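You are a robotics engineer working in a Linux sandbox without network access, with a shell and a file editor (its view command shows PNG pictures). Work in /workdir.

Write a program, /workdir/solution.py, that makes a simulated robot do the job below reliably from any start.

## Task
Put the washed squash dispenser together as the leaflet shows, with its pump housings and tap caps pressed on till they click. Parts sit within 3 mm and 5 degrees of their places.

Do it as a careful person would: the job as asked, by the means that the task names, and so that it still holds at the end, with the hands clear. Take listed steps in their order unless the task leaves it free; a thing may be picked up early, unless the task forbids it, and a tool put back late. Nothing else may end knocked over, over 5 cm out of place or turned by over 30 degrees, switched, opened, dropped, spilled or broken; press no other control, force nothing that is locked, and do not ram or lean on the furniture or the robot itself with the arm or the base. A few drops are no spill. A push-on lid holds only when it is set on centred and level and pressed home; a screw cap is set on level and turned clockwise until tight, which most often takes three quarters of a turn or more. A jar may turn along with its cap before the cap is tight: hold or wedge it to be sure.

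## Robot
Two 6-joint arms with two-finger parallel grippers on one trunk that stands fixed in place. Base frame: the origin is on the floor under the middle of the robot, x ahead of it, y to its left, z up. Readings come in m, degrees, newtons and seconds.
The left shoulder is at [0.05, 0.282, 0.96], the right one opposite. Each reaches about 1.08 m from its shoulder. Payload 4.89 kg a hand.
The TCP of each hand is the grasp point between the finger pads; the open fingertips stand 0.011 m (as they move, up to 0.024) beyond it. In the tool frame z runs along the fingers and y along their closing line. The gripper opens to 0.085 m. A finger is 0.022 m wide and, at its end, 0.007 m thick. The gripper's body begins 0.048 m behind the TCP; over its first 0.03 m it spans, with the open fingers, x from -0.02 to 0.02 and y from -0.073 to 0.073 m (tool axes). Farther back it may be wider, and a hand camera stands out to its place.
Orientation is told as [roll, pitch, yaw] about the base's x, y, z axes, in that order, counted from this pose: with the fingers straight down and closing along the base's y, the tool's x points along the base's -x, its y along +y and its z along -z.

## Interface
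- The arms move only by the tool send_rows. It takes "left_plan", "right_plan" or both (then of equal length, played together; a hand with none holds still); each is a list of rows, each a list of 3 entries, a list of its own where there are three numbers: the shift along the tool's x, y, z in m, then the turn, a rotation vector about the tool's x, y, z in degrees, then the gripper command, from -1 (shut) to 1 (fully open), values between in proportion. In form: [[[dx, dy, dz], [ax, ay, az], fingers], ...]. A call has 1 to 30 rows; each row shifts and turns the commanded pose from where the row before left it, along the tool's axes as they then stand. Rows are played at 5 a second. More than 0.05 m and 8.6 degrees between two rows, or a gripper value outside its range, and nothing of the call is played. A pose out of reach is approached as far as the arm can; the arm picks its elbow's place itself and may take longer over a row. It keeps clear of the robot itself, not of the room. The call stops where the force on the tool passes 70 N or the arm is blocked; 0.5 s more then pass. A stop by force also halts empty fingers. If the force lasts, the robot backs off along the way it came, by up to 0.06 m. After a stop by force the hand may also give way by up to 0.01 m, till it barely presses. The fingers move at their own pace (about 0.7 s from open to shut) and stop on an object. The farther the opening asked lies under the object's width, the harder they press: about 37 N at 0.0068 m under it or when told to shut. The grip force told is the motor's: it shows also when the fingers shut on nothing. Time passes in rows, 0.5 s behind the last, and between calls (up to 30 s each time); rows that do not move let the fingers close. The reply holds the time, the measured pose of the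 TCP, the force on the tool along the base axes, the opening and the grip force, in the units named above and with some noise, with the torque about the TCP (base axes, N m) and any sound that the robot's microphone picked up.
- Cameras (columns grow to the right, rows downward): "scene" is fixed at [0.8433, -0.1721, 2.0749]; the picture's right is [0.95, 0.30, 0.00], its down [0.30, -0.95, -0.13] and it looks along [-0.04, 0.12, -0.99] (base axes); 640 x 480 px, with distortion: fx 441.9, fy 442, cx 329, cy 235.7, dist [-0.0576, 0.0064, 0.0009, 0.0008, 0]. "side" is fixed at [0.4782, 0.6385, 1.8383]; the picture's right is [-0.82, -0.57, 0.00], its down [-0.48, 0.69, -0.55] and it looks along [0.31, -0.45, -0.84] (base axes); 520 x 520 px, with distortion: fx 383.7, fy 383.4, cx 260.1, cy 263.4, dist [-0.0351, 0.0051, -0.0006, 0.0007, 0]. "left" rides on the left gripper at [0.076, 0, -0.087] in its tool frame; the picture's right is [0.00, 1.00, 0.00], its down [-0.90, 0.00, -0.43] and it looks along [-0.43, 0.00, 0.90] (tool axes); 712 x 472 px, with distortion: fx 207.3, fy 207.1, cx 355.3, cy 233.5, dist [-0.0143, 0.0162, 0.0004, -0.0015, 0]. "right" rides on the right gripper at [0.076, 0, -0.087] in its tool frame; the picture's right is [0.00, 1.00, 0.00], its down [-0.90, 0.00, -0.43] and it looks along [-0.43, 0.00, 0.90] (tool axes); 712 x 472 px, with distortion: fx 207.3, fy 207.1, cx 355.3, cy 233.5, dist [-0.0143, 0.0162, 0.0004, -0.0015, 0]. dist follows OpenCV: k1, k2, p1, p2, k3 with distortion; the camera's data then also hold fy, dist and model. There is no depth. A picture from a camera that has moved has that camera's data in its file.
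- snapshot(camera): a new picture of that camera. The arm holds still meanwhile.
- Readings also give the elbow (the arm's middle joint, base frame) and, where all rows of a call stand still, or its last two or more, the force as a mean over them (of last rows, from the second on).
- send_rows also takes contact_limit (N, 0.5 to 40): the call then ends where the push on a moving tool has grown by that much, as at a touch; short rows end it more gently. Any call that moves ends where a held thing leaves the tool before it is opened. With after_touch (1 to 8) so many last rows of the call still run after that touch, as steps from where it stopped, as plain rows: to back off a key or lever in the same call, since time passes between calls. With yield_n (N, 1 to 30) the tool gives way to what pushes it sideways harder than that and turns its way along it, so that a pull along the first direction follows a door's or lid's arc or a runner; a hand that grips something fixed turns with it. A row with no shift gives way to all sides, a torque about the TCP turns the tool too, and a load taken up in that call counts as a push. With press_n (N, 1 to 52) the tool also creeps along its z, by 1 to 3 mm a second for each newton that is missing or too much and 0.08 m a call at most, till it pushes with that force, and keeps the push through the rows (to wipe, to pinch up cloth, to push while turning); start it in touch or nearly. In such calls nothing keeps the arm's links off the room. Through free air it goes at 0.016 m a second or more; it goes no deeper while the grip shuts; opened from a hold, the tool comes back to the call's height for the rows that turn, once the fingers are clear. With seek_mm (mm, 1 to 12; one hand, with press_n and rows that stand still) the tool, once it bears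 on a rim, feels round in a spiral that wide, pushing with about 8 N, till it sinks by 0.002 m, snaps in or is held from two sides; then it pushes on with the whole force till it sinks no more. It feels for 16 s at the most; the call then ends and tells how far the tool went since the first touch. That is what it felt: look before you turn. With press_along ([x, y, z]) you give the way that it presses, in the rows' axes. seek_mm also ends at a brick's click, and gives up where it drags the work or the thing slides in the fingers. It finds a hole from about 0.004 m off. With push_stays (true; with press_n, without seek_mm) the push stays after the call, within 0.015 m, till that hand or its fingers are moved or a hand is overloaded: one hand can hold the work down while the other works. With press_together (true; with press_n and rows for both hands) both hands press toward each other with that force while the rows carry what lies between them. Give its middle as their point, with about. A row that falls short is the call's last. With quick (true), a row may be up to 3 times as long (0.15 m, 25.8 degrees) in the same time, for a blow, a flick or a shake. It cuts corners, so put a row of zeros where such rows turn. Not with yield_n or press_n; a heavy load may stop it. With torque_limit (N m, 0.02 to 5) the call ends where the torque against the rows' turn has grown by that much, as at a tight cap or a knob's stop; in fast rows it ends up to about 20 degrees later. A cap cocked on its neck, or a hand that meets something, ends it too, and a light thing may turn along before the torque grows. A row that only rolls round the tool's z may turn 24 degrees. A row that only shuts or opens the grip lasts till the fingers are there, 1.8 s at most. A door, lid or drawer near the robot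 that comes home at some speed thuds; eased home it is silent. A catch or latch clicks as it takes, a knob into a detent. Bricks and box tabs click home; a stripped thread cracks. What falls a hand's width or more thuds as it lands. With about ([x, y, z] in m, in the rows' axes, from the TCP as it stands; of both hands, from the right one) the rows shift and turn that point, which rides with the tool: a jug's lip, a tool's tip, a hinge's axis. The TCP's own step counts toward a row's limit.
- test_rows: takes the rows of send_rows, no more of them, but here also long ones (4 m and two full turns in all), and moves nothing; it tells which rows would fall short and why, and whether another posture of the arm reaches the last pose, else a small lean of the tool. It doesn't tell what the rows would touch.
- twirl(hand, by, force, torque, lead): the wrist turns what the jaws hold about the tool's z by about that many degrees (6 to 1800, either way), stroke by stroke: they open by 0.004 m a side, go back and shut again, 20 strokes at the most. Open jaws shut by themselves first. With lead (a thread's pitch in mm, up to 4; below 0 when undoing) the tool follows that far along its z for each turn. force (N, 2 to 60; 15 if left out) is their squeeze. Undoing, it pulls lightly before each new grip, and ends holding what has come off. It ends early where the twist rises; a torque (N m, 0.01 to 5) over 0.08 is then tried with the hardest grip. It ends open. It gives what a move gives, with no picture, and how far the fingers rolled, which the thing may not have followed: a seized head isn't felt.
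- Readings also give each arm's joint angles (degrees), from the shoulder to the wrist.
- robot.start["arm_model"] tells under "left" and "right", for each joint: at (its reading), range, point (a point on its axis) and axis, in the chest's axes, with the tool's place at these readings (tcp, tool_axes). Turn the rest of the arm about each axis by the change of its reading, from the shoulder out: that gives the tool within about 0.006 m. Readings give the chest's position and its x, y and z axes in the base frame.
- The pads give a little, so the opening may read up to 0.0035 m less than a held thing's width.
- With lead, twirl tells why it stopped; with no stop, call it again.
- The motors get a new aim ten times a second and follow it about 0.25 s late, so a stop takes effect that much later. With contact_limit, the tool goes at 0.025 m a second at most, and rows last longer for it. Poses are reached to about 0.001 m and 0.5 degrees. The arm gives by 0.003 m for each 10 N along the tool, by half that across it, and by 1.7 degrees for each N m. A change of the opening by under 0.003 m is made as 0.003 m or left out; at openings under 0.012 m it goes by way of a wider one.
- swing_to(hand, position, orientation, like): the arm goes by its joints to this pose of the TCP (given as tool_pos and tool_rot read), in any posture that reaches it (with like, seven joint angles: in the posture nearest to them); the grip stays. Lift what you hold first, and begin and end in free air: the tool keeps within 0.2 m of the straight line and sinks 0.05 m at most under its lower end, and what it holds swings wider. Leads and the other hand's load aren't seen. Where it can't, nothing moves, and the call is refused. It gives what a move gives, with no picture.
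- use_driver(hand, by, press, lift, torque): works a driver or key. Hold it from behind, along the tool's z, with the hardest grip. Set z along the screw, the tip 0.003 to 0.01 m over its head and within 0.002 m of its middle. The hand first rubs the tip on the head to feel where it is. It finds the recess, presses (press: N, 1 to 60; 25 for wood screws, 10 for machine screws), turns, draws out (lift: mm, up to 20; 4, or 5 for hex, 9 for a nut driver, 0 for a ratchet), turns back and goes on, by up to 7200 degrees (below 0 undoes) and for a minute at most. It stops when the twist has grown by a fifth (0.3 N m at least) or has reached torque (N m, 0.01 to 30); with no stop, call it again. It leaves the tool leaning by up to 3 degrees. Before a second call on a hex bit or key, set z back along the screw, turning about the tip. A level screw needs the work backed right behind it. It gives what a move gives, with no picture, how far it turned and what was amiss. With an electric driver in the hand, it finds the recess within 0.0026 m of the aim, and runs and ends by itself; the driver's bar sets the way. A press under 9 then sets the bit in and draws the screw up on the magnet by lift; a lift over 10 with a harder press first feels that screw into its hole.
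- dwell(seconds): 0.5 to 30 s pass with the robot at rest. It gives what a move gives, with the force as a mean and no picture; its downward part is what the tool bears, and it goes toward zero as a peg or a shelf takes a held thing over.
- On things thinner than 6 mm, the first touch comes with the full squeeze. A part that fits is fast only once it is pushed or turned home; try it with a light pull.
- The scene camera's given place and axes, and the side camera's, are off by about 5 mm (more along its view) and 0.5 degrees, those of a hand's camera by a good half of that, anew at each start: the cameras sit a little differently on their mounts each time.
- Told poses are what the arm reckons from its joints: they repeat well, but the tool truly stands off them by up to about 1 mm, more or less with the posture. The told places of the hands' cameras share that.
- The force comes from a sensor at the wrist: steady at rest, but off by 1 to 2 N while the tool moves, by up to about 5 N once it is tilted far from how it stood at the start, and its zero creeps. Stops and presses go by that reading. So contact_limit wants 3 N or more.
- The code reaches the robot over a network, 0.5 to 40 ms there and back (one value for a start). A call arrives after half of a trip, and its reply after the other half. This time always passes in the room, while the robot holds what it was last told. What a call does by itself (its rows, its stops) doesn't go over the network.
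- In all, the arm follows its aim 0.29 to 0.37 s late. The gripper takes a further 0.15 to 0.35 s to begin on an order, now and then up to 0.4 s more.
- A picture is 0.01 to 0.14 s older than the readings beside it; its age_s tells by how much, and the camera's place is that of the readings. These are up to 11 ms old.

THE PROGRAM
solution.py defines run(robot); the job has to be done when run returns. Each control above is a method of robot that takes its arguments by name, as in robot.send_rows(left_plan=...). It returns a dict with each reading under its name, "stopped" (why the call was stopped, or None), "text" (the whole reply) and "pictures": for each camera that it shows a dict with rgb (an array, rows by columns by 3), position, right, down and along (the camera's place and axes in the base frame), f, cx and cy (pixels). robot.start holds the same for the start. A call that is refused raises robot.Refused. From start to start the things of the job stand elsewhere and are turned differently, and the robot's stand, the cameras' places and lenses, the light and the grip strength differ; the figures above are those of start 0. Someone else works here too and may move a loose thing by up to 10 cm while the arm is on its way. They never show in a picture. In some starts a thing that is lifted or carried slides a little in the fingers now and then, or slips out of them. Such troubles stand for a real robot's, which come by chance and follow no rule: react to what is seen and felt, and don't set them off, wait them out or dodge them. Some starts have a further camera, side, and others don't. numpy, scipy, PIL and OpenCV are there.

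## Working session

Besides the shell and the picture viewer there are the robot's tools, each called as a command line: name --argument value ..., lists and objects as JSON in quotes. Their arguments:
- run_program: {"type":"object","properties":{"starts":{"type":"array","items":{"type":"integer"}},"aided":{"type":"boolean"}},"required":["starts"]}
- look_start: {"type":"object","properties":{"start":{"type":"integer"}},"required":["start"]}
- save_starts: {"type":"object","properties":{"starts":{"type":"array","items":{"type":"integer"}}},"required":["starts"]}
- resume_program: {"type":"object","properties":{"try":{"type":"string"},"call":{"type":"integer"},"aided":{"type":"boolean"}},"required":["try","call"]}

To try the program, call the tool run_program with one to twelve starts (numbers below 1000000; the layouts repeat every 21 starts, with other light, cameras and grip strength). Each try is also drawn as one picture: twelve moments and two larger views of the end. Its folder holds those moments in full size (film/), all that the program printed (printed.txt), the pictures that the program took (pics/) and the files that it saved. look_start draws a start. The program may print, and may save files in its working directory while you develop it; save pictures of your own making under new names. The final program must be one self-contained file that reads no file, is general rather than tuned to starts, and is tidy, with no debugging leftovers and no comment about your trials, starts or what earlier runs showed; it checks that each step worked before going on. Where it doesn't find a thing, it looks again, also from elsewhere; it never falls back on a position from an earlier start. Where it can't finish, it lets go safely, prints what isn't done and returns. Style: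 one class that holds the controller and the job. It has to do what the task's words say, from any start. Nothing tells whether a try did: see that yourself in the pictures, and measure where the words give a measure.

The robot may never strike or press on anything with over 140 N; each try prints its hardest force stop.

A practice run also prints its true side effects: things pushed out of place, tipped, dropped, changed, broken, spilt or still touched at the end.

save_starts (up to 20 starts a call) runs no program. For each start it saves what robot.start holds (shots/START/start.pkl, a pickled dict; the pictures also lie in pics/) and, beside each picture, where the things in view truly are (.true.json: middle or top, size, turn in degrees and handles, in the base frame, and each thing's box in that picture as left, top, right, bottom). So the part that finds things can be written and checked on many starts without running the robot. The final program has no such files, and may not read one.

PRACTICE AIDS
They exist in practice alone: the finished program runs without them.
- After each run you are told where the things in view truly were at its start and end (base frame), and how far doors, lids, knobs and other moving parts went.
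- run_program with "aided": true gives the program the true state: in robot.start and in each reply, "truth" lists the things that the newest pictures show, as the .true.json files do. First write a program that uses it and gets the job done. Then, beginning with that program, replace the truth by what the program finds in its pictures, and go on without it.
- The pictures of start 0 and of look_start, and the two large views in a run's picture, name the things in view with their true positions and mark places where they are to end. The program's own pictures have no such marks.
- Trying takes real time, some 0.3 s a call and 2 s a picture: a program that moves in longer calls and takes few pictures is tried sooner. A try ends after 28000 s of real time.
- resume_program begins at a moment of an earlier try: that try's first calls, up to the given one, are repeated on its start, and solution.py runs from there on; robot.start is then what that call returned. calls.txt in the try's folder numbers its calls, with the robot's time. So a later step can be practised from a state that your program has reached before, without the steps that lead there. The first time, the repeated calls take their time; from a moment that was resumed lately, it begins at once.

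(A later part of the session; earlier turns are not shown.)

```bash
cd /workdir && cat src/f_job.py
```

```text
# ---------------------------------------------------------------- the job

WORK_AREA = Record(pose=frame([-0.06, 0, 0]), half=(0.255, 0.67))
SURVEY = [(-0.26, 0.44), (-0.02, 0.4), (-0.1, 0.1), (-0.26, 0.16), (-0.26, -0.16), (-0.1, -0.1), (-0.02, -0.4), (-0.26, -0.44)]
SURVEY_SHIFTS = [(0, 0), (0.09, 0.07), (-0.04, -0.09)]
SPARE_SPOTS = np.array([[upright([x, y, 0], yaw) for yaw in range(0, 360, 30)]
                        for x in (-0.22, -0.15, -0.08, -0.01) for y in np.arange(-0.56, 0.57, 0.07)])
DETOUR = 4.0
TOUCH = 4
TRIES = 5


class Assembler:
    """Controls the two arms, one at a time, and does the job."""

    def __init__(self, robot):
        self.robot = robot
        self.reply = robot.start
        self.mounts = {hand: camera_mount(robot.start["pictures"][hand]) for hand in SIDE}
        self.hand = "left"
        self.aim = self.tool()
        self.fingers = OPEN
        self.base = None
        self.parts = []
        self.load = None
        self.clicked = False
        self.surveys = 0

    # ------------------------------------------------------------ readings

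    def tool(self, hand=None):
        hand = hand or self.hand
        return frame(self.reply[hand + "_tool_pos"], turn("xyz", self.reply[hand + "_tool_rot"]) @ FINGERS_DOWN)

    def gap(self, hand=None):
        return self.reply[(hand or self.hand) + "_finger_gap"]

    def force(self):
        return np.array(self.reply[self.hand + "_wrist_force"])

    def look(self, camera=None):
        """A new view, by default from the working hand, without what the gripper hides."""
        camera = camera or self.hand
        picture = self.robot.snapshot(camera=camera)["pictures"][camera]
        if camera not in SIDE:
            return make_view(picture, frame(picture["position"], np.transpose([picture[key] for key in ("right", "down", "along")])))
        view = make_view(picture, self.tool(camera) @ self.mounts[camera])
        for block in hand_blocks(self.gap(camera)):
            cover(view, apply(self.tool(camera), block), 1)
        return view

    # ------------------------------------------------------------ moving

    def play(self, poses, **options):
        """Send tool poses as rows. False where a touch ended them."""
        for first in range(0, len(poses), 30):
            rows = []
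            for pose in poses[first:first + 30]:
                step = inverse(self.aim) @ pose
                rows.append([step[:3, 3].tolist(), spin_of(step[:3, :3]).tolist(), 2 * self.fingers / OPEN - 1])
                self.aim = pose
            self.reply = self.robot.send_rows(**{self.hand + "_plan": rows}, **options)
            self.clicked |= "snap" in self.reply["text"]
            if self.reply["stopped"]:
                self.aim = self.tool()
            if self.load and self.gap() < self.load.grasp.width - min(0.004, self.load.grasp.width / 2):
                raise RuntimeError(f"the {self.load.part.kind.name} slipped out of the fingers")
            if self.reply["stopped"]:
                if "contact_limit" not in options:
                    raise RuntimeError(f"the arm was stopped: {self.reply['stopped']}")
                return False
        return True

    def move(self, pose, step=0.03, still=0, **options):
        """Go on a straight line."""
        start = self.aim
        shift, twist = pose[:3, 3] - start[:3, 3], spin_of(pose[:3, :3] @ start[:3, :3].T)
        count = int(max(np.linalg.norm(shift) / step, np.linalg.norm(twist) / 8)) + 1
        line = [frame(start[:3, 3] + shift * part, spin(twist * part) @ start[:3, :3]) for part in np.arange(1, count + 1) / count]
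        return self.play(line + [pose] * still, **options)

    def rise(self, height, step=0.015):
        """Go straight up, or as far up as the arm reaches."""
        self.aim = self.tool()
        line = shifted(np.array([self.aim] * 8), np.linspace(0, height, 8)[:, None] * UP)
        within = np.isfinite(strain(posture_for(self.hand, line), 0))
        self.move(line[within][-1] if within.any() else self.aim, step, still=2)

    def lower(self, depth, limit=TOUCH, step=0.002):
        """Go straight down till something is touched. True where nothing was."""
        return self.move(shifted(self.aim, -depth * UP), step, contact_limit=limit)

    def swing(self, pose):
        """Go by the joints on a route that is clear of everything known."""
        path = self.route(posture_for(self.hand, self.tool()), posture_for(self.hand, pose))
        self.aim = self.tool()
        self.play([*arm_at(self.hand, path)[0], pose, pose])

    def hover(self, pose, tries=4):
        """Come down to the pose from a little above till the hand stands exactly there."""
        for done in range(tries):
            self.play([shifted(pose, 0.005 * UP), pose, pose, pose])
            tool, gain = self.tool(), 1 / (done + 1)
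            miss = pose[:3, 3] - tool[:3, 3]
            self.aim = frame(pose[:3, 3] - gain * miss, spin(gain * spin_of(tool[:3, :3] @ pose[:3, :3].T)) @ pose[:3, :3])
            if np.hypot(*miss[:2]) < 0.3 * MM:
                break
        self.aim = frame(tool[:3, 3], self.aim[:3, :3])

    def grip(self, gap):
        self.fingers = min(gap, OPEN)
        self.play([self.aim])

    def park(self):
        self.swing(frame([0.42, 0.3 * SIDE[self.hand], 1.02], FINGERS_DOWN))

    def use(self, hand):
        """Rest the working arm where it is the other's turn."""
        if hand != self.hand:
            self.park()
            self.hand = hand
            self.aim = self.tool()
            self.fingers = min(self.gap(), OPEN)

    # ------------------------------------------------------------ keeping clear

    def clearances(self, hand, postures, gap, target=None):
        """For each posture how far arm, hand and load stay from each solid. The fingers may touch the target."""
        poses, corners = arm_at(hand, postures)
        fingers = finger_balls(gap)
        balls = np.vstack([fingers, body_balls(gap)])
        if self.load:
            balls = np.vstack([balls, np.pad(apply(self.load.held, self.load.part.kind.skin), ((0, 0), (0, 1)))])
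        forearm = np.linspace(corners[:, 0], corners[:, 1], 7, axis=1)
        wrist = np.linspace(corners[:, 1], corners[:, 2], 3, axis=1)
        centres = np.concatenate([apply(poses, balls[:, :3]), forearm, wrist, corners[:, 3:]], 1)
        radii = np.pad(balls[:, 3], (0, 11), constant_values=0.062)
        things = [(np.eye(4), [TRUNK, RESTING_ARM[hand]], 0, 0)]
        if self.base:
            things.append((self.base.pose, ROOM + BASE.solids, 0, 0))
        things += [(part.pose, part.kind.solids, len(fingers) * (part is target), 0.003 * (not part.seat and part is not target))
                   for part in self.parts if not (self.load and part is self.load.part)]
        room = []
        for pose, solids, first, doubt in things:
            local = apply(inverse(pose), centres[:, first:])
            room += [(distance(solid, local) - radii[first:]).min(1) - doubt for solid in solids]
        return np.stack(room, 1)

    def costs(self, hand, poses, gap, height=0.0, target=None):
        """How awkward each tool pose is when it is reached from that height; endless where it can't be."""
        flat = poses.reshape(-1, 4, 4)
        postures = posture_for(hand, flat)
        cost = strain(postures) + strain(posture_for(hand, shifted(flat, height * UP))) / 2
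        reached = np.isfinite(cost)
        if reached.any():
            room = self.clearances(hand, postures[reached], gap, target)
            cost[reached] += np.where(room.min(1) < MM, np.inf, 2 * (np.clip(1 - room / 0.02, 0, 1) ** 2).sum(1))
        return cost.reshape(poses.shape[:-2])

    def effort(self, hand, poses):
        """A small cost for the way that the arm has to go to these poses."""
        change = np.abs(posture_for(hand, poses) - posture_for(hand, self.tool(hand)))
        return 0.2 * (hand != self.hand) + np.sqrt(change @ [0.001, 0.1, 0.1, 0.001, 0.001, 0.001])

    def route(self, start, end):
        """The postures from start to end that arch no higher than it takes to keep clear."""
        gap = max(self.fingers, self.gap())
        at_ends = self.clearances(self.hand, np.array([start, end]), gap).min(0)
        heavy = self.load and self.load.part.kind.heavy
        arches = sorted(product((0, 0.05, 0.1, 0.16, 0.23, 0.3), repeat=2), key=sum)
        for margin, drawn_in, (first, last) in product((0.03, 0.012), (1, 0.75, 0.5), arches):
            vias = [raised(start, first), raised(end, last)]
            if drawn_in < 1:
                vias[1:1] = [via * [1, drawn_in, 1, 1, 1, 1] for via in vias]
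            path = through(self.hand, [start, *vias, end], 0.025 if heavy else 0.04)
            between = np.vstack([path, (path[1:] + path[:-1]) / 2])
            if (self.clearances(self.hand, between, gap) > np.minimum(margin, at_ends - 0.004)).all():
                return path
        raise RuntimeError("there is no clear way for the arm")

    def vantage(self, pose, back=0.0, aside=0.0):
        """A clear pose near this one to look from: moved back from where the fingers point, aside and, if need be, up."""
        ahead = pose[:3, 2] * [1, 1, 0]
        shift = aside * pose[:3, 1] - back * ahead / (np.linalg.norm(ahead) + 1e-9)
        shifts = [share * shift + height * UP for share in (1, 0.6, 0.3, 0) for height in (0, 0.02, 0.045)]
        poses = shifted(np.array([pose] * len(shifts)), np.array(shifts))
        postures = posture_for(self.hand, poses)
        good = np.isfinite(strain(postures, 0.2)) & (self.clearances(self.hand, postures, max(self.fingers, self.gap())).min(1) > 0.008)
        return poses[good.argmax()] if good.any() else pose

    # ------------------------------------------------------------ finding things

    def work_area(self):
        return Record(pose=self.base.pose @ WORK_AREA.pose, half=WORK_AREA.half)

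    def find_base(self):
        """Find the base in the scene camera's picture, else in those of the resting hands."""
        area = Record(pose=frame([0.85, 0, TABLE]), half=(0.45, 0.9))
        for cameras in (["scene"], SIDE):
            views = [self.look(camera) for camera in cameras]
            for view in views:
                tell_colours(view, area)
            found = find(BASE, views, area)[0]
            if found.score > 0.12:
                self.base = Record(kind=BASE, pose=found.pose)
                return
        raise RuntimeError("the dispenser's base is not to be seen")

    def view_over(self, place):
        """A picture of the table from above a place in the base's frame; None where no hand gets there."""
        point = apply(self.base.pose, [*place, 0])
        choices = list(product((0.28, 0.35, 0.42), range(0, 360, 15), (26, 40)))
        poses = np.array([frame(point + height * UP, leaning(heading, lean)) for height, heading, lean in choices])
        liking = np.array([5 * height - np.cos(np.radians(heading - yaw_of(self.base.pose))) for height, heading, _ in choices])
        costs = {hand: self.costs(hand, shifted(poses, -0.03 * UP), OPEN, 0.03) + liking + self.effort(hand, poses) for hand in SIDE}
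        hand = min(SIDE, key=lambda hand: costs[hand].min())
        if np.isinf(costs[hand].min()):
            return None
        self.use(hand)
        self.fingers = OPEN
        self.swing(poses[costs[hand].argmin()])
        return self.look()

    def survey(self):
        """Look the table over, from other places each time, and note where the base and the loose parts are."""
        shift = SURVEY_SHIFTS[self.surveys % len(SURVEY_SHIFTS)]
        self.take_stock([view for place in SURVEY[::SIDE[self.hand]] if (view := self.view_over(np.add(place, shift)))])

    def take_stock(self, views):
        for view in views:
            tell_colours(view, self.work_area())
        if not self.surveys:
            guesses = [shifted(self.base.pose, [x, y, 0]) for x, y in product((-0.012, 0.012), repeat=2)]
            fits = [fit(base_edges, views, guess, [20, 20, 0.1, 0.01, 0.01, 4], (14, 9, 6, 4, 2.5, 1.5)) for guess in guesses]
            self.base.pose = max(fits, key=lambda found: found.score).pose
        self.surveys += 1
        self.parts = [part for part in self.parts if part.seat]
        for part in [self.base, *self.parts]:
            self.hide(part, views)
        for sort in SEARCH_ORDER:
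            missing = (LEAFLET_ORDER.count(sort) or 1) - sum(part.kind is sort for part in self.parts)
            for found in find(sort, views, self.work_area(), missing) if missing else ():
                if found.score > 0.06:
                    self.parts.append(Record(kind=sort, pose=found.pose, seat=None))
                    self.hide(self.parts[-1], views)

    @staticmethod
    def hide(part, views):
        for view, solid in product(views, part.kind.solids):
            cover(view, apply(part.pose, skin(solid, 1)), 1)

    # ------------------------------------------------------------ planning

    def free_seats(self, sort):
        parents = [part for part in [self.base, *self.parts] if part.kind.name == sort.parent and (part is self.base or part.seat)]
        taken = [part.seat for part in self.parts if part.kind is sort and part.seat]
        return [Record(parent=parent, place=place) for parent, place in product(parents, sort.seats)
                if not any(seat.parent is parent and seat.place is place for seat in taken)]

    def free_spots(self, part):
        """Poses on the table for setting a part down meanwhile, and whether there is room at each."""
        points = apply(SPARE_SPOTS, part.kind.skin)
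        room = (points[..., 0] > -0.3) & (np.abs(points[..., 1]) < 0.65)
        for other in [self.base, *self.parts]:
            local = apply(inverse(other.pose) @ self.base.pose, points)
            for solid in other.kind.solids if other is not part else ():
                room &= distance(solid, local) > 0.025
        return self.base.pose @ SPARE_SPOTS, room.all(-1)

    def grasp_costs(self, sort, poses, height, target=None):
        """Costs and wrist rolls by hand, grasp and pose of the part."""
        tools = poses @ np.array([grasp.tool for grasp in sort.grasps])[:, None]
        openings = np.array([grasp.opening for grasp in sort.grasps])
        costs = np.zeros((2, *tools.shape[:2]))
        for (index, hand), opening in product(enumerate(SIDE), set(openings)):
            costs[index, openings == opening] = self.costs(hand, tools[openings == opening], opening, height, target)
        costs += np.array([grasp.cost for grasp in sort.grasps])[:, None]
        return Record(poses=poses, tools=tools, costs=costs, rolls=np.array([posture_for(hand, tools)[..., 5] for hand in SIDE]))

    def cheapest(self, part, starts, ends, extra, seat=None):
        """The cheapest way to take a part from one of its starting poses to one of the ends."""
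        roll = np.abs(starts.rolls[..., None] - ends.rolls[:, :, None])
        total = starts.costs[..., None] + (ends.costs + extra)[:, :, None] + 0.003 * roll
        total[roll > (190 if part.kind.heavy else 360)] = np.inf
        hand, grasp, start, end = np.unravel_index(total.argmin(), total.shape)
        return Record(cost=total.min(), part=part, hand=list(SIDE)[hand], grasp=part.kind.grasps[grasp],
                      start=starts.poses[start], end=ends.poses[end], seat=seat)

    def by_way_of_the_table(self, part, starts, seats):
        """The first leg for a part that has to be set down and gripped anew to get to a seat."""
        spots, free = self.free_spots(part)
        if not free.any():
            return Record(cost=np.inf)
        ends = self.grasp_costs(part.kind, spots[free], 0.06, part)
        alike = min(len(part.kind.turns), spots.shape[1])
        last_leg = np.min([seat.costs.min(-1, keepdims=True) for seat in seats], 0)
        for _ in range(2):
            onward = np.full(free.shape, np.inf)
            onward[free] = (ends.costs + last_leg).min((0, 1)) + DETOUR
            onward = np.tile(onward.reshape(len(spots), alike, -1).min(1), alike)[free]
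            last_leg = np.minimum(last_leg, (ends.costs + onward).min(-1, keepdims=True))
        return self.cheapest(part, starts, ends, onward)

    def plan(self, sort):
        """Which part of this sort to take next, with which hand and grasp, and where to."""
        loose = [part for part in self.parts if part.kind is sort and not part.seat]
        if not loose:
            raise RuntimeError(f"no {sort.name} is to be seen")
        seats = self.free_seats(sort)
        ends = [self.grasp_costs(sort, shifted(seat.parent.pose @ seat.place @ sort.turns, 0.004 * UP), sort.above) for seat in seats]
        starts = [self.grasp_costs(sort, part.pose @ sort.turns, 0.05, part) for part in loose]
        for start in starts:
            start.costs += [self.effort(hand, start.tools) for hand in SIDE]
        ways = [self.cheapest(part, start, end, 4 * apart(part.pose, end.poses[0]) ** 2, seat)
                for part, start in zip(loose, starts) for seat, end in zip(seats, ends)]
        if min(way.cost for way in ways) > 3 * DETOUR:
            ways += [self.by_way_of_the_table(part, start, ends) for part, start in zip(loose, starts)]
        best = min(ways, key=lambda way: way.cost)
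        if np.isinf(best.cost):
            raise RuntimeError(f"no hand gets the {sort.name} to its place")
        return best

    # ------------------------------------------------------------ taking a part

    def approach(self, sort):
        """Go over the next part and see that it is where it was. Gives the plan for it."""
        seen = None
        for _ in range(4):
            way = self.plan(sort)
            if way.part is seen and way.hand == self.hand:
                break
            self.use(way.hand)
            self.fingers = way.grasp.opening
            self.swing(self.vantage(shifted(way.start @ way.grasp.tool, 0.055 * UP), back=0.035))
            found = fit(sort.edges, [self.look()], way.start, on_table(sort, 3), (8, 5, 3, 2, 1.5))
            if found.score < 0.4 or apart(found.pose, way.start) > 0.01:
                raise RuntimeError(f"the {sort.name} isn't where it was")
            seen, way.start, way.part.pose = way.part, found.pose, found.pose
        return way

    def take(self, way):
        tool = way.start @ way.grasp.tool
        self.fingers = way.grasp.opening
        self.swing(shifted(tool, 0.04 * UP))
        self.aim = self.tool()
        if not self.move(tool, 0.005, contact_limit=TOUCH + 1) and apart(self.tool(), tool) > 0.003:
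            raise RuntimeError(f"something is in the way to the {way.part.kind.name}")
        self.grip(0)
        if abs(self.gap() - way.grasp.width) > 0.002:
            raise RuntimeError(f"the fingers missed the {way.part.kind.name}")
        held = inverse(self.tool()) @ way.start
        held[1, 3] -= apply(held, way.grasp.point)[1]
        self.load = Record(part=way.part, grasp=way.grasp, held=held)
        self.rise(0.05)
        self.measure_load(self.look())

    def measure_load(self, view):
        """Note how the part sits between the fingers."""
        sort = self.load.part.kind
        spread = [2, 2 if sort is SEAL else 0.15, 0.5, 0.5, 1, 0.01 if sort.period == ROUND else 1]
        found = fit(sort.held_edges, [view], self.tool() @ self.load.held, spread, (5, 3, 2, 1.5))
        if found.score > 0.55:
            self.load.held = inverse(self.tool()) @ found.pose

    def let_go(self):
        """Ease off, open the fingers a little and draw the hand up."""
        part, grasp = self.load.part, self.load.grasp
        part.pose = self.tool() @ self.load.held
        self.load = None
        self.move(self.tool(), still=1)
        self.grip(grasp.width + 0.009)
        self.rise(0.055)

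    def set_down(self, pose):
        part = self.load.part
        goal = pose @ inverse(self.load.held)
        self.swing(shifted(goal, 0.03 * UP))
        self.aim = self.tool()
        if self.lower(0.04, step=0.003) and self.height_over(goal) > 0.002:
            raise RuntimeError(f"the {part.kind.name} can't be set down there")
        self.let_go()
        part.pose = upright([*part.pose[:2, 3], TABLE], yaw_of(part.pose))

    # ------------------------------------------------------------ fitting a part

    def guide(self, sort):
        """The edges that show where a part of this sort belongs."""
        housings = [round(part.seat.place[1, 3] / MM) for part in self.parts if part.kind is HOUSING and part.seat]
        return sort.guide or (lambda eye: base_edges(eye, housings))

    def line_up(self, seat, place):
        """Carry the part over its seat and measure both there. Gives the tool's pose with the part seated."""
        part, views = self.load.part, []
        sort = part.kind
        for aside in (sort.aside, -sort.aside):
            over = shifted(seat.parent.pose @ place @ inverse(self.load.held), sort.above * UP)
            self.swing(self.vantage(over, 0.045, aside))
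            views.append(self.look())
            self.measure_load(views[-1])
            if sort is not BOWL:
                self.hide(Record(kind=sort, pose=self.tool() @ self.load.held), views[-1:])
        turn_spread = 1 if sort.guide in (None, rim_edges) else 0.01
        found = fit(self.guide(sort), views, seat.parent.pose, [2, 2, 0.7, 0.01, 0.01, turn_spread])
        if found.score > 0.3:
            seat.parent.pose = found.pose
        goal = seat.parent.pose @ place @ inverse(self.load.held)
        self.swing(shifted(goal, sort.above * UP))
        return goal

    def height_over(self, goal):
        return self.tool()[2, 3] - goal[2, 3]

    def feel_in(self, goal, hops=12):
        """Lower the part; where it lands on the rim, lift it and try where the opening is likeliest.
        Gives the force on the free hand once the part has gone in, else None."""
        sort = self.load.part.kind
        self.aim = self.tool()
        if not self.move(shifted(goal, (sort.rim + 0.008) * UP), 0.005, contact_limit=TOUCH):
            return None
        offsets = np.stack(np.meshgrid(*[np.linspace(-3, 3, 61) * MM] * 2), -1)
        radii = np.linalg.norm(offsets, axis=-1) / MM
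        belief = np.exp(-0.5 * (radii / 0.7) ** 2) + 0.05 * np.exp(-0.5 * (radii / 1.5) ** 2)
        for hop in range(hops):
            chance = cv2.GaussianBlur(belief, (0, 0), 6 * sort.play / MM)
            shift = offsets.reshape(-1, 2)[chance.argmax()]
            self.hover(shifted(goal, [*shift, sort.rim + 0.003]), 2 if hop else 4)
            free = self.force()
            self.lower(sort.rim + 0.006)
            if sort.rim / 2 < self.height_over(goal) < 0.007:
                self.move(shifted(self.aim, -0.003 * UP), still=2)
            if self.height_over(goal) < sort.rim / 2:
                return free
            landed = (self.tool() - goal)[:2, 3]
            belief *= 1 - 0.9 * np.exp(-0.5 * (np.linalg.norm(offsets - landed, axis=-1) / sort.play) ** 4)
            self.move(shifted(self.aim, 0.004 * UP))
        return None

    def press_home(self, goal, free, back):
        """Push harder step by step, without side force unless the part's slant asks for it."""
        sort = self.load.part.kind
        way = sort.slant * back - UP
        for _ in range(40):
            push = self.force() - free
            if self.clicked if sort.clicks else self.height_over(goal) < 1.2 * MM:
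                return True
            if push[2] > sort.force or self.height_over(goal) < -0.0045:
                break
            step = (way * (push[2] + 3) + push) * [0.22, 0.22, 0.6]
            self.move(shifted(self.aim, np.clip(step, -2.5, 2.5) * MM), still=2)
        return not sort.clicks and self.height_over(goal) < 2.5 * MM

    def push_seal_down(self, seal):
        """With a finger on each side of the hub, slide the seal from the hub's top down to the deck."""
        seal.pose = self.base.pose @ frame([*seal.seat.place[:2, 3], DECK])
        gap, top = 0.047, apply(seal.pose, 0.01 * UP)
        choices = list(product(range(0, 360, 10), LEANS))
        poses = np.array([pinch(top, heading, lean, gap) for heading, lean in choices])
        costs = self.costs(self.hand, poses, gap, 0.05, seal) + self.effort(self.hand, poses)
        goal = poses[(costs + [LEANS[lean] for _, lean in choices]).argmin()]
        self.fingers = gap
        self.swing(shifted(goal, 0.045 * UP))
        for force in (12, 18, 26):
            self.hover(shifted(goal, 0.031 * UP))
            self.lower(0.036, force)
            if self.height_over(goal) < 1.5 * MM:
                break
            self.rise(0.031 - self.height_over(goal))
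        self.rise(0.06)

    def check(self, part):
        """Look whether the part sits on its seat."""
        self.swing(self.vantage(self.tool(), back=0.035))
        found = fit(part.kind.edges, [self.look()], part.pose, [1.5, 1.5, 1.5, 1.5, 1.5, 1.5 * bool(part.kind.period)], (5, 3, 2, 1.5))

    def fit_in(self, way):
        part, seat = way.part, way.seat
        place = upright(seat.place[:3, 3], yaw_of(inverse(seat.parent.pose) @ way.end))
        self.clicked = False
        for _ in range(2):
            goal = self.line_up(seat, place)
            free = self.feel_in(goal)
            if free is not None and self.press_home(goal, free, seat.parent.pose[:3, 0]):
                break
            self.rise(part.kind.above - self.height_over(goal))
        else:
            raise RuntimeError(f"the {part.kind.name} doesn't go in")
        self.let_go()
        part.pose, part.seat = seat.parent.pose @ place, seat
        if part.kind is SEAL:
            self.push_seal_down(part)
        self.check(part)

    # ------------------------------------------------------------ the whole job

    def recover(self):
        """After a mishap: get the hand empty and clear, and look the table over."""
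        if self.load and self.gap() > self.load.grasp.width / 2:
            self.rise(0.03)
            spots, free = self.free_spots(self.load.part)
            tools = shifted(spots[free] @ inverse(self.load.held), 0.004 * UP)
            costs = self.costs(self.hand, tools, self.load.grasp.opening, 0.05) + self.effort(self.hand, tools)
            self.set_down(spots[free][costs.argmin()])
        else:
            self.load = None
            self.grip(max(self.fingers, self.gap() + 0.01))
            self.rise(0.08)

    def install(self, sort):
        """Bring one part of this sort to its seat, over again after each mishap."""
        for _ in range(TRIES):
            try:
                way = self.approach(sort)
                self.take(way)
                if way.seat:
                    return self.fit_in(way)
                self.set_down(way.end)
            except RuntimeError as mishap:
                print(f"trying again: {mishap}")
                self.recover()
                self.survey()
        raise RuntimeError(f"the {sort.name} couldn't be fitted")

    def run(self):
        left_to_do = list(LEAFLET_ORDER)
        try:
            self.use("right")
            self.park()
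            self.find_base()
            self.survey()
            while left_to_do:
                self.install(left_to_do[0])
                left_to_do.pop(0)
        except (RuntimeError, self.robot.Refused) as trouble:
            print(f"stopped: {trouble}; not done: {', '.join(sort.name for sort in left_to_do)}")
        self.park()


def run(robot):
    Assembler(robot).run()
```

```bash
cd /workdir && cat src/a_geometry.py src/b_outlines.py src/c_parts.py
```

```text
"""Puts the squash dispenser together in the leaflet's order.

Each part is found with the hand cameras, gripped with the fingers leaning, measured in the hand,
lowered on to its seat by touch and checked there before the next one is fetched.
"""
from itertools import product
from types import SimpleNamespace as Record

import cv2
import numpy as np
from scipy.spatial.transform import Rotation

MM = 0.001
UP = np.array([0.0, 0.0, 1.0])
TABLE = 0.74
SIDE = {"left": 1, "right": -1}

# ---------------------------------------------------------------- poses


def frame(position=(0, 0, 0), rotation=None):
    pose = np.eye(4)
    pose[:3, 3] = position
    if rotation is not None:
        pose[:3, :3] = rotation
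    return pose


def turn(axes, degrees):
    return Rotation.from_euler(axes, degrees, degrees=True).as_matrix()


def spin(vector):
    return Rotation.from_rotvec(vector, degrees=True).as_matrix()


def spin_of(rotation):
    return Rotation.from_matrix(rotation).as_rotvec(degrees=True)


def upright(position=(0, 0, 0), yaw=0.0):
    return frame(position, turn("z", yaw))


def shifted(poses, shift):
    poses = poses.copy()
    poses[..., :3, 3] += shift
    return poses


def inverse(pose):
    return frame(-pose[:3, :3].T @ pose[:3, 3], pose[:3, :3].T)


def apply(poses, points):
    return np.asarray(points) @ np.swapaxes(poses[..., :3, :3], -1, -2) + (
        poses[..., None, :3, 3] if poses.ndim > 2 else poses[:3, 3])


def yaw_of(pose):
    return np.degrees(np.arctan2(pose[1, 0], pose[0, 0]))


def tilt_of(poses):
    return np.degrees(np.arccos(np.clip(poses[..., 2, 2], -1, 1)))


def apart(first, second):
    return np.linalg.norm(first[..., :3, 3] - second[..., :3, 3], axis=-1)


def angle_between(first, second):
    trace = (first[..., :3, :3] * second[..., :3, :3]).sum((-1, -2))
    return np.degrees(np.arccos(np.clip((trace - 1) / 2, -1, 1)))


# ---------------------------------------------------------------- arm and hand
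# A posture is: pan (degrees), how far the forearm's end is out and up from the shoulder (m),
# and the wrist's pitch, swing and roll (degrees).

FINGERS_DOWN = np.diag([-1.0, 1.0, -1.0])
UPPER_ARM, FOREARM, WRIST_ASIDE, WRIST_AHEAD, HAND = 0.425, 0.392, 0.134, 0.1, 0.242
STRETCH = UPPER_ARM + FOREARM
OPEN = 0.085
CAMERA_MOUNT = frame([0.0764, 0, -0.0868], turn("y", -25.57) @ turn("z", 90))


def leaning(heading, lean):
    """Tool axes with the camera towards the heading, the fingers leaning that way and closing level."""
    return turn("yz", [-lean, heading]) @ FINGERS_DOWN @ turn("z", 180)


def shoulder(hand):
    return np.array([0.06, 0.42 * SIDE[hand], 0.96])


def posture_for(hand, poses):
    x, y, z = (poses[..., :3, i] for i in range(3))
    wrist = poses[..., :3, 3] - HAND * z - shoulder(hand)
    radius = np.maximum(np.hypot(wrist[..., 0], wrist[..., 1]), WRIST_ASIDE)
    pan = np.arctan2(wrist[..., 1], wrist[..., 0]) + SIDE[hand] * np.arcsin(WRIST_ASIDE / radius)
    ahead = np.stack([np.cos(pan), np.sin(pan), 0 * pan], -1)
    left = np.cross(UP, ahead)
    axis = np.cross(z, left)
    axis /= np.linalg.norm(axis, axis=-1, keepdims=True) + 1e-9
    wrist = wrist - WRIST_AHEAD * axis
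    pitch = np.arctan2(axis[..., 2], (axis * ahead).sum(-1))
    swing = np.arcsin(np.clip((z * left).sum(-1), -1, 1))
    roll = np.arctan2((axis * y).sum(-1), -(axis * x).sum(-1))
    return np.stack([np.degrees(pan), (wrist * ahead).sum(-1), wrist[..., 2], *np.degrees([pitch, swing, roll])], -1)


def arm_at(hand, postures):
    """Tool poses for postures, and the corners of the arm from the elbow to the wrist."""
    pan, out, up, pitch, swing, roll = np.moveaxis(postures[..., None], -2, 0)
    pan, pitch, swing, roll = np.radians([pan, pitch, swing, roll])
    ahead = np.concatenate([np.cos(pan), np.sin(pan), 0 * pan], -1)
    left = np.cross(UP, ahead)
    span = np.hypot(out, up)
    lift = np.arctan2(out, up) - np.arccos(np.clip((span**2 + UPPER_ARM**2 - FOREARM**2) / (2 * span * UPPER_ARM), -1, 1))
    elbow = shoulder(hand) + UPPER_ARM * (ahead * np.sin(lift) + UP * np.cos(lift))
    first = shoulder(hand) + out * ahead + up * UP
    second = first - SIDE[hand] * WRIST_ASIDE * left
    axis = ahead * np.cos(pitch) + UP * np.sin(pitch)
    third = second + WRIST_AHEAD * axis
    z = (ahead * np.sin(pitch) - UP * np.cos(pitch)) * np.cos(swing) + left * np.sin(swing)
    x = -axis * np.cos(roll) - np.cross(z, axis) * np.sin(roll)
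    poses = np.zeros(z.shape[:-1] + (4, 4))
    poses[..., :3, :] = np.stack([x, np.cross(z, x), z, third + HAND * z], -1)
    poses[..., 3, 3] = 1
    return poses, np.stack([elbow, first, second, third], -2)


def strain(postures, spare=1.0):
    """The cost of postures that come near the arm's limits; endless where less than the spare is left."""
    pan, out, up, pitch, swing, roll = np.moveaxis(postures, -1, 0)
    room = np.stack([(STRETCH - 0.002 - np.hypot(out, up)) / 0.008, (out - 0.12) / 0.02, (70 - np.abs(pan)) / 3,
                     (65 - np.abs(pitch - 20)) / 3, (66 - np.abs(swing)) / 3, (169 - np.abs(roll)) / 3], -1)
    return np.where(room.min(-1) < spare, np.inf, (np.clip(1 - room / 6, 0, 1) ** 2).sum(-1))


def raised(posture, height):
    """The posture with the wrist that much higher, drawn in as far as the arm's length asks."""
    pan, out, up, *wrist = posture
    return np.array([pan, min(out, np.sqrt((STRETCH - 0.01) ** 2 - (up + height) ** 2)), up + height, *wrist])


def through(hand, postures, step):
    """Postures a row apart on the straight legs between these ones."""
    path = []
    for start, end in zip(postures, postures[1:]):
        poses = arm_at(hand, np.linspace(start, end, 21))[0]
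        rows = 20 * max(apart(poses[1:], poses[:-1]).max() / step, angle_between(poses[1:], poses[:-1]).max() / 8)
        path.extend(np.linspace(start, end, int(rows) + 2)[1:])


def fingertip(gap):
    """How far the fingertips stand beyond the TCP at this opening."""
    return np.sqrt(0.0575**2 - (gap / 2 - 0.0055) ** 2) - 0.033


def pinch(point, heading, lean, gap):
    """The tool's pose with the point under the pads and the lowest finger corner level with it."""
    axes = leaning(heading, lean)
    edge = axes @ [-0.009 * np.clip(lean / 45, -1, 1), 0, fingertip(gap)]
    corner = axes @ [-0.011 * np.sign(lean), 0, fingertip(gap)]
    return frame(np.array(point) - [edge[0], edge[1], corner[2]], axes)


def hand_blocks(gap):
    """Convex pieces that cover the gripper as its own camera sees it (tool axes)."""
    y, tip = gap / 2 / MM, fingertip(gap) / MM
    outlines = [(12, [(y, tip), (y + 8, tip), (y + 8, tip - 38), (y, tip - 38)]),
                (8, [(y + 6, tip - 6), (y + 14, tip - 12), (y + 15, tip - 38), (y + 28, tip - 46), (y + 6, tip - 50)]),
                (19, [(y + 1, tip - 42), (y + 13, tip - 38), (y + 16, tip - 46), (20, -80), (5, -75)]),
                (14, [(y + 18, tip - 46), (y + 31, tip - 45), (max(y + 30, 60), -75), (y + 18, -75)]),
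                (20, [(0, -48), (24, -48), (30, -75), (0, -75)])]
    return [np.array([(x, side * b, c) for x in (-half, half) for b, c in points]) * MM
            for half, points in outlines for side in (-1, 1)]


def finger_balls(gap):
    """Balls (x, y, z, radius in tool axes) that fill the two fingers."""
    y, tip = gap / 2 / MM, fingertip(gap) / MM
    balls = [(x, y + 4, tip - back, 4) for x in (-7.5, 7.5) for back in (3.5, 14, 25, 36)]
    balls += [(0, y + 6, tip - 15, 8), (0, y + 8, tip - 30, 9)]
    return np.array([(x, side * b, c, r) for x, b, c, r in balls for side in (-1, 1)]) * MM


def body_balls(gap):
    """Balls that fill the rest of the hand: knuckles, palm, camera and shaft."""
    y, tip = gap / 2 / MM, fingertip(gap) / MM
    pairs = [(x, b, c, r) for x in (-8, 8) for b, c, r in
             ((y + 10, tip - 48, 11), (y + 24, tip - 51, 9), (max(y + 20, 48), -72, 12), (32, -74, 14), (12, -62, 14))]
    pairs += [(x, 10, c, 13) for x in (-49, -36) for c in (-90, -108)] + [(0, 12, -105, 34)]
    middle = [(81, 0, -97, 22), (55, 0, -112, 16), (0, 0, -135, 41), (0, 0, -170, 44), (0, 0, -205, 52)]
    return np.array([(x, side * b, c, r) for x, b, c, r in pairs for side in (-1, 1)] + middle) * MM


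# ---------------------------------------------------------------- solids (mm, in the part's frame)


def box(colour, half_x, half_y, low, high, at=(0, 0), radius=0, wall=np.inf):
    return Record(colour=colour, centre=np.array([*at, (low + high) / 2]) * MM, radius=radius * MM, wall=wall * MM,
                  half=np.array([half_x, half_y, (high - low) / 2]) * MM)


def rod(colour, radius, low, high, at=(0, 0), wall=np.inf):
    return box(colour, 0, 0, low, high, at, radius, wall)


def distance(solid, points):
    """Signed distance from points to a solid."""
    x, y, z = np.moveaxis(np.abs(points - solid.centre) - solid.half, -1, 0)
    flat = np.hypot(np.maximum(x, 0), np.maximum(y, 0)) + np.minimum(np.maximum(x, y), 0) - solid.radius
    flat = np.maximum(flat, -flat - solid.wall)
    return np.hypot(np.maximum(flat, 0), np.maximum(z, 0)) + np.minimum(np.maximum(flat, z), 0)


def skin(solid, spacing=0.03):
    """Points that are spread over a solid, its corners included."""
    x, y, z = (np.linspace(-half, half, int(np.ceil(2 * half / spacing)) + 1) for half in solid.half)
    if solid.radius:
        angles = np.linspace(0, 2 * np.pi, 12, endpoint=False)
        return solid.centre + [(solid.radius * np.cos(a), solid.radius * np.sin(a), c) for a in angles for c in z]
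    return solid.centre + list(product(x, y, z))


# ---------------------------------------------------------------- outlines (mm, in the part's frame)
# An edge is (points, tangents, outward directions, channel); eye is the camera's place.

HUBS = (63, -63)
TAP = (-128, 0)
BOWL_MIDDLE = (-21, 0)


def ring(radius, z, colour, inward=False, at=(0, 0), keep=None):
    angle = np.linspace(0, 2 * np.pi, int(np.clip(2.5 * radius, 20, 64)), endpoint=False)
    out = np.c_[np.cos(angle), np.sin(angle), 0 * angle]
    points = np.array([*at, z]) + radius * out
    chosen = np.ones(len(out), bool) if keep is None else keep(points, -out if inward else out)
    return points[chosen], np.cross(UP, out)[chosen], (-out if inward else out)[chosen], colour


def stroke(a, b, out, colour, count=16):
    a, b = np.array(a, float), np.array(b, float)
    along = np.linspace(0.08, 0.92, count)[:, None]
    return (a + (b - a) * along, np.tile((b - a) / np.linalg.norm(b - a), (count, 1)),
            np.tile(np.array(out, float), (count, 1)), colour)


def facing(eye, wanted=True):
    return lambda points, out: (((eye - points) * out).sum(1) > 0) == wanted


def flanks(eye, radius, low, high, colour, at=(0, 0)):
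    """The two straight sides of a cylinder's silhouette."""
    away = eye[:2] - at
    if np.linalg.norm(away) * (high - low) < 4 * np.linalg.norm(eye - [*at, high]) or np.linalg.norm(away) < 1.5 * radius:
        return []
    edges = []
    for side in (-1, 1):
        angle = np.arctan2(away[1], away[0]) + side * np.arccos(radius / np.linalg.norm(away))
        out = np.array([np.cos(angle), np.sin(angle), 0])
        foot = np.array([*at, 0]) + radius * out
        edges.append(stroke(foot + low * UP, foot + high * UP, out, colour, 6))
    return edges


def drum(eye, radius, low, high, colour):
    return [ring(radius, high, colour, keep=facing(eye, eye[2] < high)),
            ring(radius, low, colour, keep=facing(eye, eye[2] > low))] + flanks(eye, radius, low, high, colour)


def slab(eye, half_x, half_y, low, high, colour, centre=0.0):
    edges = []
    for out, along in (((1, 0), (0, 1)), ((-1, 0), (0, 1)), ((0, 1), (1, 0)), ((0, -1), (1, 0))):
        middle = np.array(out) * (half_x, half_y) + (centre, 0)
        reach = np.array(along) * (half_x, half_y)
        z = low if (eye[:2] - middle) @ out > 0 else high
        edges.append(stroke([*(middle - reach), z], [*(middle + reach), z], [*out, 0], colour,
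                            int(8 + reach.sum() / 4)))
    return edges


def offset(edges, eye, shift):
    return [(points + shift, *rest) for points, *rest in edges(eye - shift)]


def seal_edges(eye):
    return drum(eye, 29, 0.5, 9.3, "red") + [ring(23.1, 9, "red", True, keep=facing(eye, False)),
                                             ring(23.1, 0.5, "red", True, keep=facing(eye))]


def bush_edges(eye):
    return [ring(5.95, 14, "white"), ring(3.2, 14, "white", True)]


def shaded_bush_edges(eye):
    return [ring(6, 14, "any"), ring(3.6, 0, "any", True)]


def impeller_edges(eye):
    return drum(eye, 17.9, 0, 6.5, "dark")


def housing_edges(eye):
    return drum(eye, 25.3, 0.3, 27.3, "blue") + [ring(6.3, 40, "blue", True)]


def tube_edges(eye):
    return [ring(6, 64, "white"), ring(3.8, 64, "white", True)] + flanks(eye, 6, 20, 60, "white")


def piston_edges(eye):
    return ([ring(5.9, 44, "white", keep=facing(eye, False)), ring(6.8, 0.5, "red", keep=facing(eye))]
            + flanks(eye, 6, 24, 44, "white") + flanks(eye, 6.8, 0, 22, "red"))


def cap_edges(eye):
    return drum(eye, 16.8, 0, 24, "dark") + drum(eye, 9.7, 24, 30, "red")


def pan_edges(eye):
    return slab(eye, 28, 105, 0.5, 21.7, "dark")


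def grid_edges(eye):
    return slab(eye, 23.5, 100.5, 0, 17, "steel")


def lid_edges(eye):
    return slab(eye, 71.7, 58.7, 7.7, 10, "dark")


def tap_edges(eye):
    return [ring(12.3, 44, "white", at=TAP), ring(7.5, 44, "white", True, at=TAP)]


def filled_tap_edges(eye):
    return [ring(12.3, 44, "white", at=TAP)] + flanks(eye, 12.3, 24, 44, "white", TAP)


def rim_edges(eye):
    return slab(eye, 70.2, 56.7, 134.7, 134.7, "white", BOWL_MIDDLE[0])


def bowl_edges(eye):
    return [ring(35, 9.7, "light", keep=facing(eye, False)), ring(29.6, 9.7, "light", True)] + tap_edges(eye) + rim_edges(eye)


def base_edges(eye, housings=()):
    """housings: the sides (y) of the hubs that a housing hides."""
    edges = []
    for y in HUBS:
        edges += offset(housing_edges, eye, [0, y, 159.5]) if y in housings else [ring(21.8, 163, "light", at=(0, y))]
    if eye[0] < 50:
        edges.append(stroke([55.4, -115, 133.5], [55.4, 115, 133.5], [1, 0, 0], "dark", 30))
    z = 0 if eye[0] < -171 else 10
    if eye[0] < -80:
        edges.append(stroke([-171.4, -128, z], [-171.4, 128, z], [-1, 0, 0], "dark", 30))
    for side in (-1, 1):
        if side * eye[1] < 120:
            edges.append(stroke([-85, side * 129, 139], [45, side * 129, 139], [0, side, 0], "dark", 20))
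        if eye[0] < -100:
            z = 0 if side * eye[1] > 130 else 10
            edges.append(stroke([-171, side * 130.4, z], [-105, side * 130.4, z], [0, side, 0], "dark", 10))
    return edges


# Straight edges of one open finger and the palm: two ends, the outward direction and the number of samples.
GRIPPER_LINES = [
    ((12.09, -71.54, -59.43), (12.11, -73.58, -43.15), (0.7, -0.7, -0.1), 16),
    ((-11.56, -59.94, -55.39), (-11.58, -61.69, -41.83), (-0.5, 0.8, 0.1), 12),
    ((17.04, -39.35, -54.9), (16.9, -30.83, -64.94), (0.2, -0.7, -0.6), 12),
    ((16.66, -30.55, -46.85), (16.7, -21.04, -57.95), (0.0, 0.8, 0.7), 12),
    ((-9.12, -41.9, 3.91), (-9.94, -42.29, -25.84), (-0.4, 0.9, 0.0), 12),
    ((7.1, -42.06, 10.6), (-6.6, -42.23, 10.95), (0.0, 0.9, 0.4), 6),
    ((11.85, -47.55, 7.58), (10.74, -42.38, 8.99), (0.8, 0.0, 0.6), 5),
    ((7.38, -55.86, -10.14), (7.2, -56.02, -21.95), (0.6, -0.8, 0.0), 6),
    ((7.48, -66.29, -32.35), (6.66, -61.72, -29.75), (0.7, -0.2, 0.7), 6),
    ((10.01, -14.39, -47.32), (9.82, -8.0, -47.19), (0.5, 0.0, 0.9), 6),
    ((9.91, -6.28, -47.7), (9.72, -1.28, -48.94), (0.4, 0.2, 0.9), 5),
]


def gripper_edges(eye):
    return [stroke(*(np.array(line[:3]) * [1, side, 1]), "dark", line[3]) for line in GRIPPER_LINES for side in (-1, 1)]


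# ---------------------------------------------------------------- the parts
# The base's frame lies on the table between the hubs with x to the back; a bowl's lies in its hole.

ROUND = 0
DECK = 0.135
LEANS = {40: 0.0, 32: 0.2, 48: 0.3, 24: 0.6, 55: 0.8, 14: 1.2, -15: 1.4, -24: 1.0, -32: 1.0, -40: 1.2}


def kind(name, solids, edges=None, period=ROUND, grips=(), parent="base", seats=(), rim=0, **more):
    """A sort of part and how it is fitted; lengths are given in mm.

    period: the turn after which it looks the same. grips: point, heading and width of each pinch.
    seats: its places in the parent's frame. rim: how far over the seat it first meets it when off centre.
    play: its room to the sides there. above: how high over the seat it arrives. aside: how far it is held
    aside to see the seat. guide: the parent's edges that show the seat. force: the hardest push that it gets.
    slant: the sideways share of that push. clicks: it is home when it snaps. foot: its height over the table."""
    more = {"play": 0.5, "above": 35, "aside": 30, "guide": None, "force": 15, "slant": 0.0, "clicks": False,
            "foot": 0, "held_edges": edges, "heavy": False, **more}
    more.update({key: more[key] * MM for key in ("play", "above", "aside", "foot")})
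    grasps = [Record(point=np.array(point) * MM, width=width * MM, opening=min(OPEN, (width + 16) * MM), cost=cost,
                     tool=pinch(np.array(point) * MM, heading, lean, width * MM))
              for point, heading, width in grips for lean, cost in LEANS.items()]
    return Record(name=name, solids=solids, edges=edges, period=period, grasps=grasps, parent=parent,
                  seats=[frame(np.array(seat) * MM) for seat in seats], rim=rim * MM,
                  turns=np.array([upright(yaw=yaw) for yaw in range(0, 360, period or 10)]),
                  skin=np.vstack([skin(solid) for solid in solids]), **more)


def on_hubs(z):
    return [(0, y, z) for y in HUBS]


BASE = kind("base", [box("", 76, 130, 0, 139, (-21, 0)), box("dark", 113, 130, 0, 19, (-58, 0))]
            + [rod("pale", 22, 135, 165, (0, y)) for y in HUBS], base_edges, 360)
RACK = kind("rack", [box("blue", 20, 50, 0, 20)], period=180)
PAN = kind("drip pan", [box("dark", 28, 105, 0, 22)], pan_edges, 180,
           [((0, y, 11), 0, 3) for y in (103.5, -103.5)], seats=[(-132, 0, 12)], rim=7, play=0.9, force=5)
GRID = kind("drip grid", [box("pale", 23.5, 100.5, 0, 17), box("", 11, 7, 17, 31)], grid_edges, 180,
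            [((0, 0, 20), 0, 13)], seats=[(-132, 0, 16)], rim=18, play=0.9, above=45, force=6)
SEAL = kind("bowl seal", [rod("red", 29, 0, 10, wall=6)], seal_edges,
            grips=[((0, y, 5), 0, 6) for y in (25.5, -25.5)], seats=on_hubs(160), rim=5, force=6)
BUSH = kind("pump bush", [rod("pale", 6, 0, 14)], bush_edges, grips=[((0, 0, 4), 0, 12)],
            seats=on_hubs(165), rim=15, held_edges=shaded_bush_edges, force=25)
IMPELLER = kind("impeller", [rod("dark", 18, 0, 12)], impeller_edges, grips=[((0, 0, 3), 0, 36)],
                seats=on_hubs(165), rim=14)
HOUSING = kind("pump housing", [rod("blue", 25.7, 0, 28), rod("", 10.3, 28, 41)], housing_edges,
               grips=[((0, 0, 8), 0, 51.5)], seats=on_hubs(160), rim=5, above=40, force=55, clicks=True)
TUBE = kind("spray tube", [rod("pale", 6, 0, 64)], tube_edges, grips=[((0, 0, 25), 0, 12)], parent="pump housing",
            seats=[(0, 0, 26.5)], rim=14, play=0.4, guide=housing_edges, foot=5, force=25)
BOWL = kind("dispenser bowl", [box("pale", 70, 57, 0, 135, BOWL_MIDDLE), rod("pale", 12.4, 0, 44, TAP)],
            bowl_edges, 360,
            [((-21, y, 115), heading, 3) for y in (55.5, -55.5) for heading in (0, 180)]
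            + [((x, 0, 115), heading, 3) for x in (47.5, -89.5) for heading in (90, -90)],
            seats=on_hubs(135), rim=10, play=0.8, above=128, force=6, heavy=True)
PISTON = kind("tap piston", [rod("red", 7, 0, 22), rod("pale", 6, 22, 45)], piston_edges, grips=[((0, 0, 36), 0, 12)],
              parent="dispenser bowl", seats=[(*TAP, 12)], rim=32, above=50, guide=tap_edges, force=6)
CAP = kind("tap cap", [rod("dark", 17, 0, 24.5), rod("red", 10, 24.5, 31)], cap_edges, grips=[((0, 0, 5), 0, 34)],
           parent="dispenser bowl", seats=[(*TAP, 38)], rim=6, guide=filled_tap_edges, force=50, slant=0.8, clicks=True)
LID = kind("bowl lid", [box("dark", 72, 59, 0, 10), box("", 30, 6, 10, 29)], lid_edges, 180,
           [((0, 0, 15), 0, 12), ((0, 0, 15), 90, 60)], parent="dispenser bowl", seats=[(*BOWL_MIDDLE, 127.3)],
           rim=7.7, play=0.7, aside=90, guide=rim_edges, force=10)

LEAFLET_ORDER = (PAN, GRID, SEAL, SEAL, BUSH, BUSH, IMPELLER, IMPELLER, HOUSING, HOUSING, TUBE, TUBE,
                 BOWL, BOWL, PISTON, PISTON, CAP, CAP, LID, LID)
SEARCH_ORDER = (BOWL, LID, PAN, GRID, HOUSING, TUBE, RACK, SEAL, CAP, IMPELLER, PISTON, BUSH)

# What the arms keep out of: in the base's frame the table, the pins, the leaflet, the wall and its shelf ...
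ROOM = ([box("", 450, 700, -300, 0, (120, 0)), box("", 200, 320, 0, 110, (380, 440)), box("", 170, 320, 0, 320, (410, 440)),
         box("", 1500, 100, -700, 2000, (0, -950)), box("", 400, 200, -700, 480, (-975, -785))]
        + [rod("", 3, 165, 180, (0, y)) for y in HUBS])
# ... and in the robot's frame its trunk and the arm that rests.
TRUNK = box("", 160, 160, 0, 1700)
RESTING_ARM = {hand: box("", 330, 140, 950, 1500, (180, -350 * SIDE[hand])) for hand in SIDE}
```

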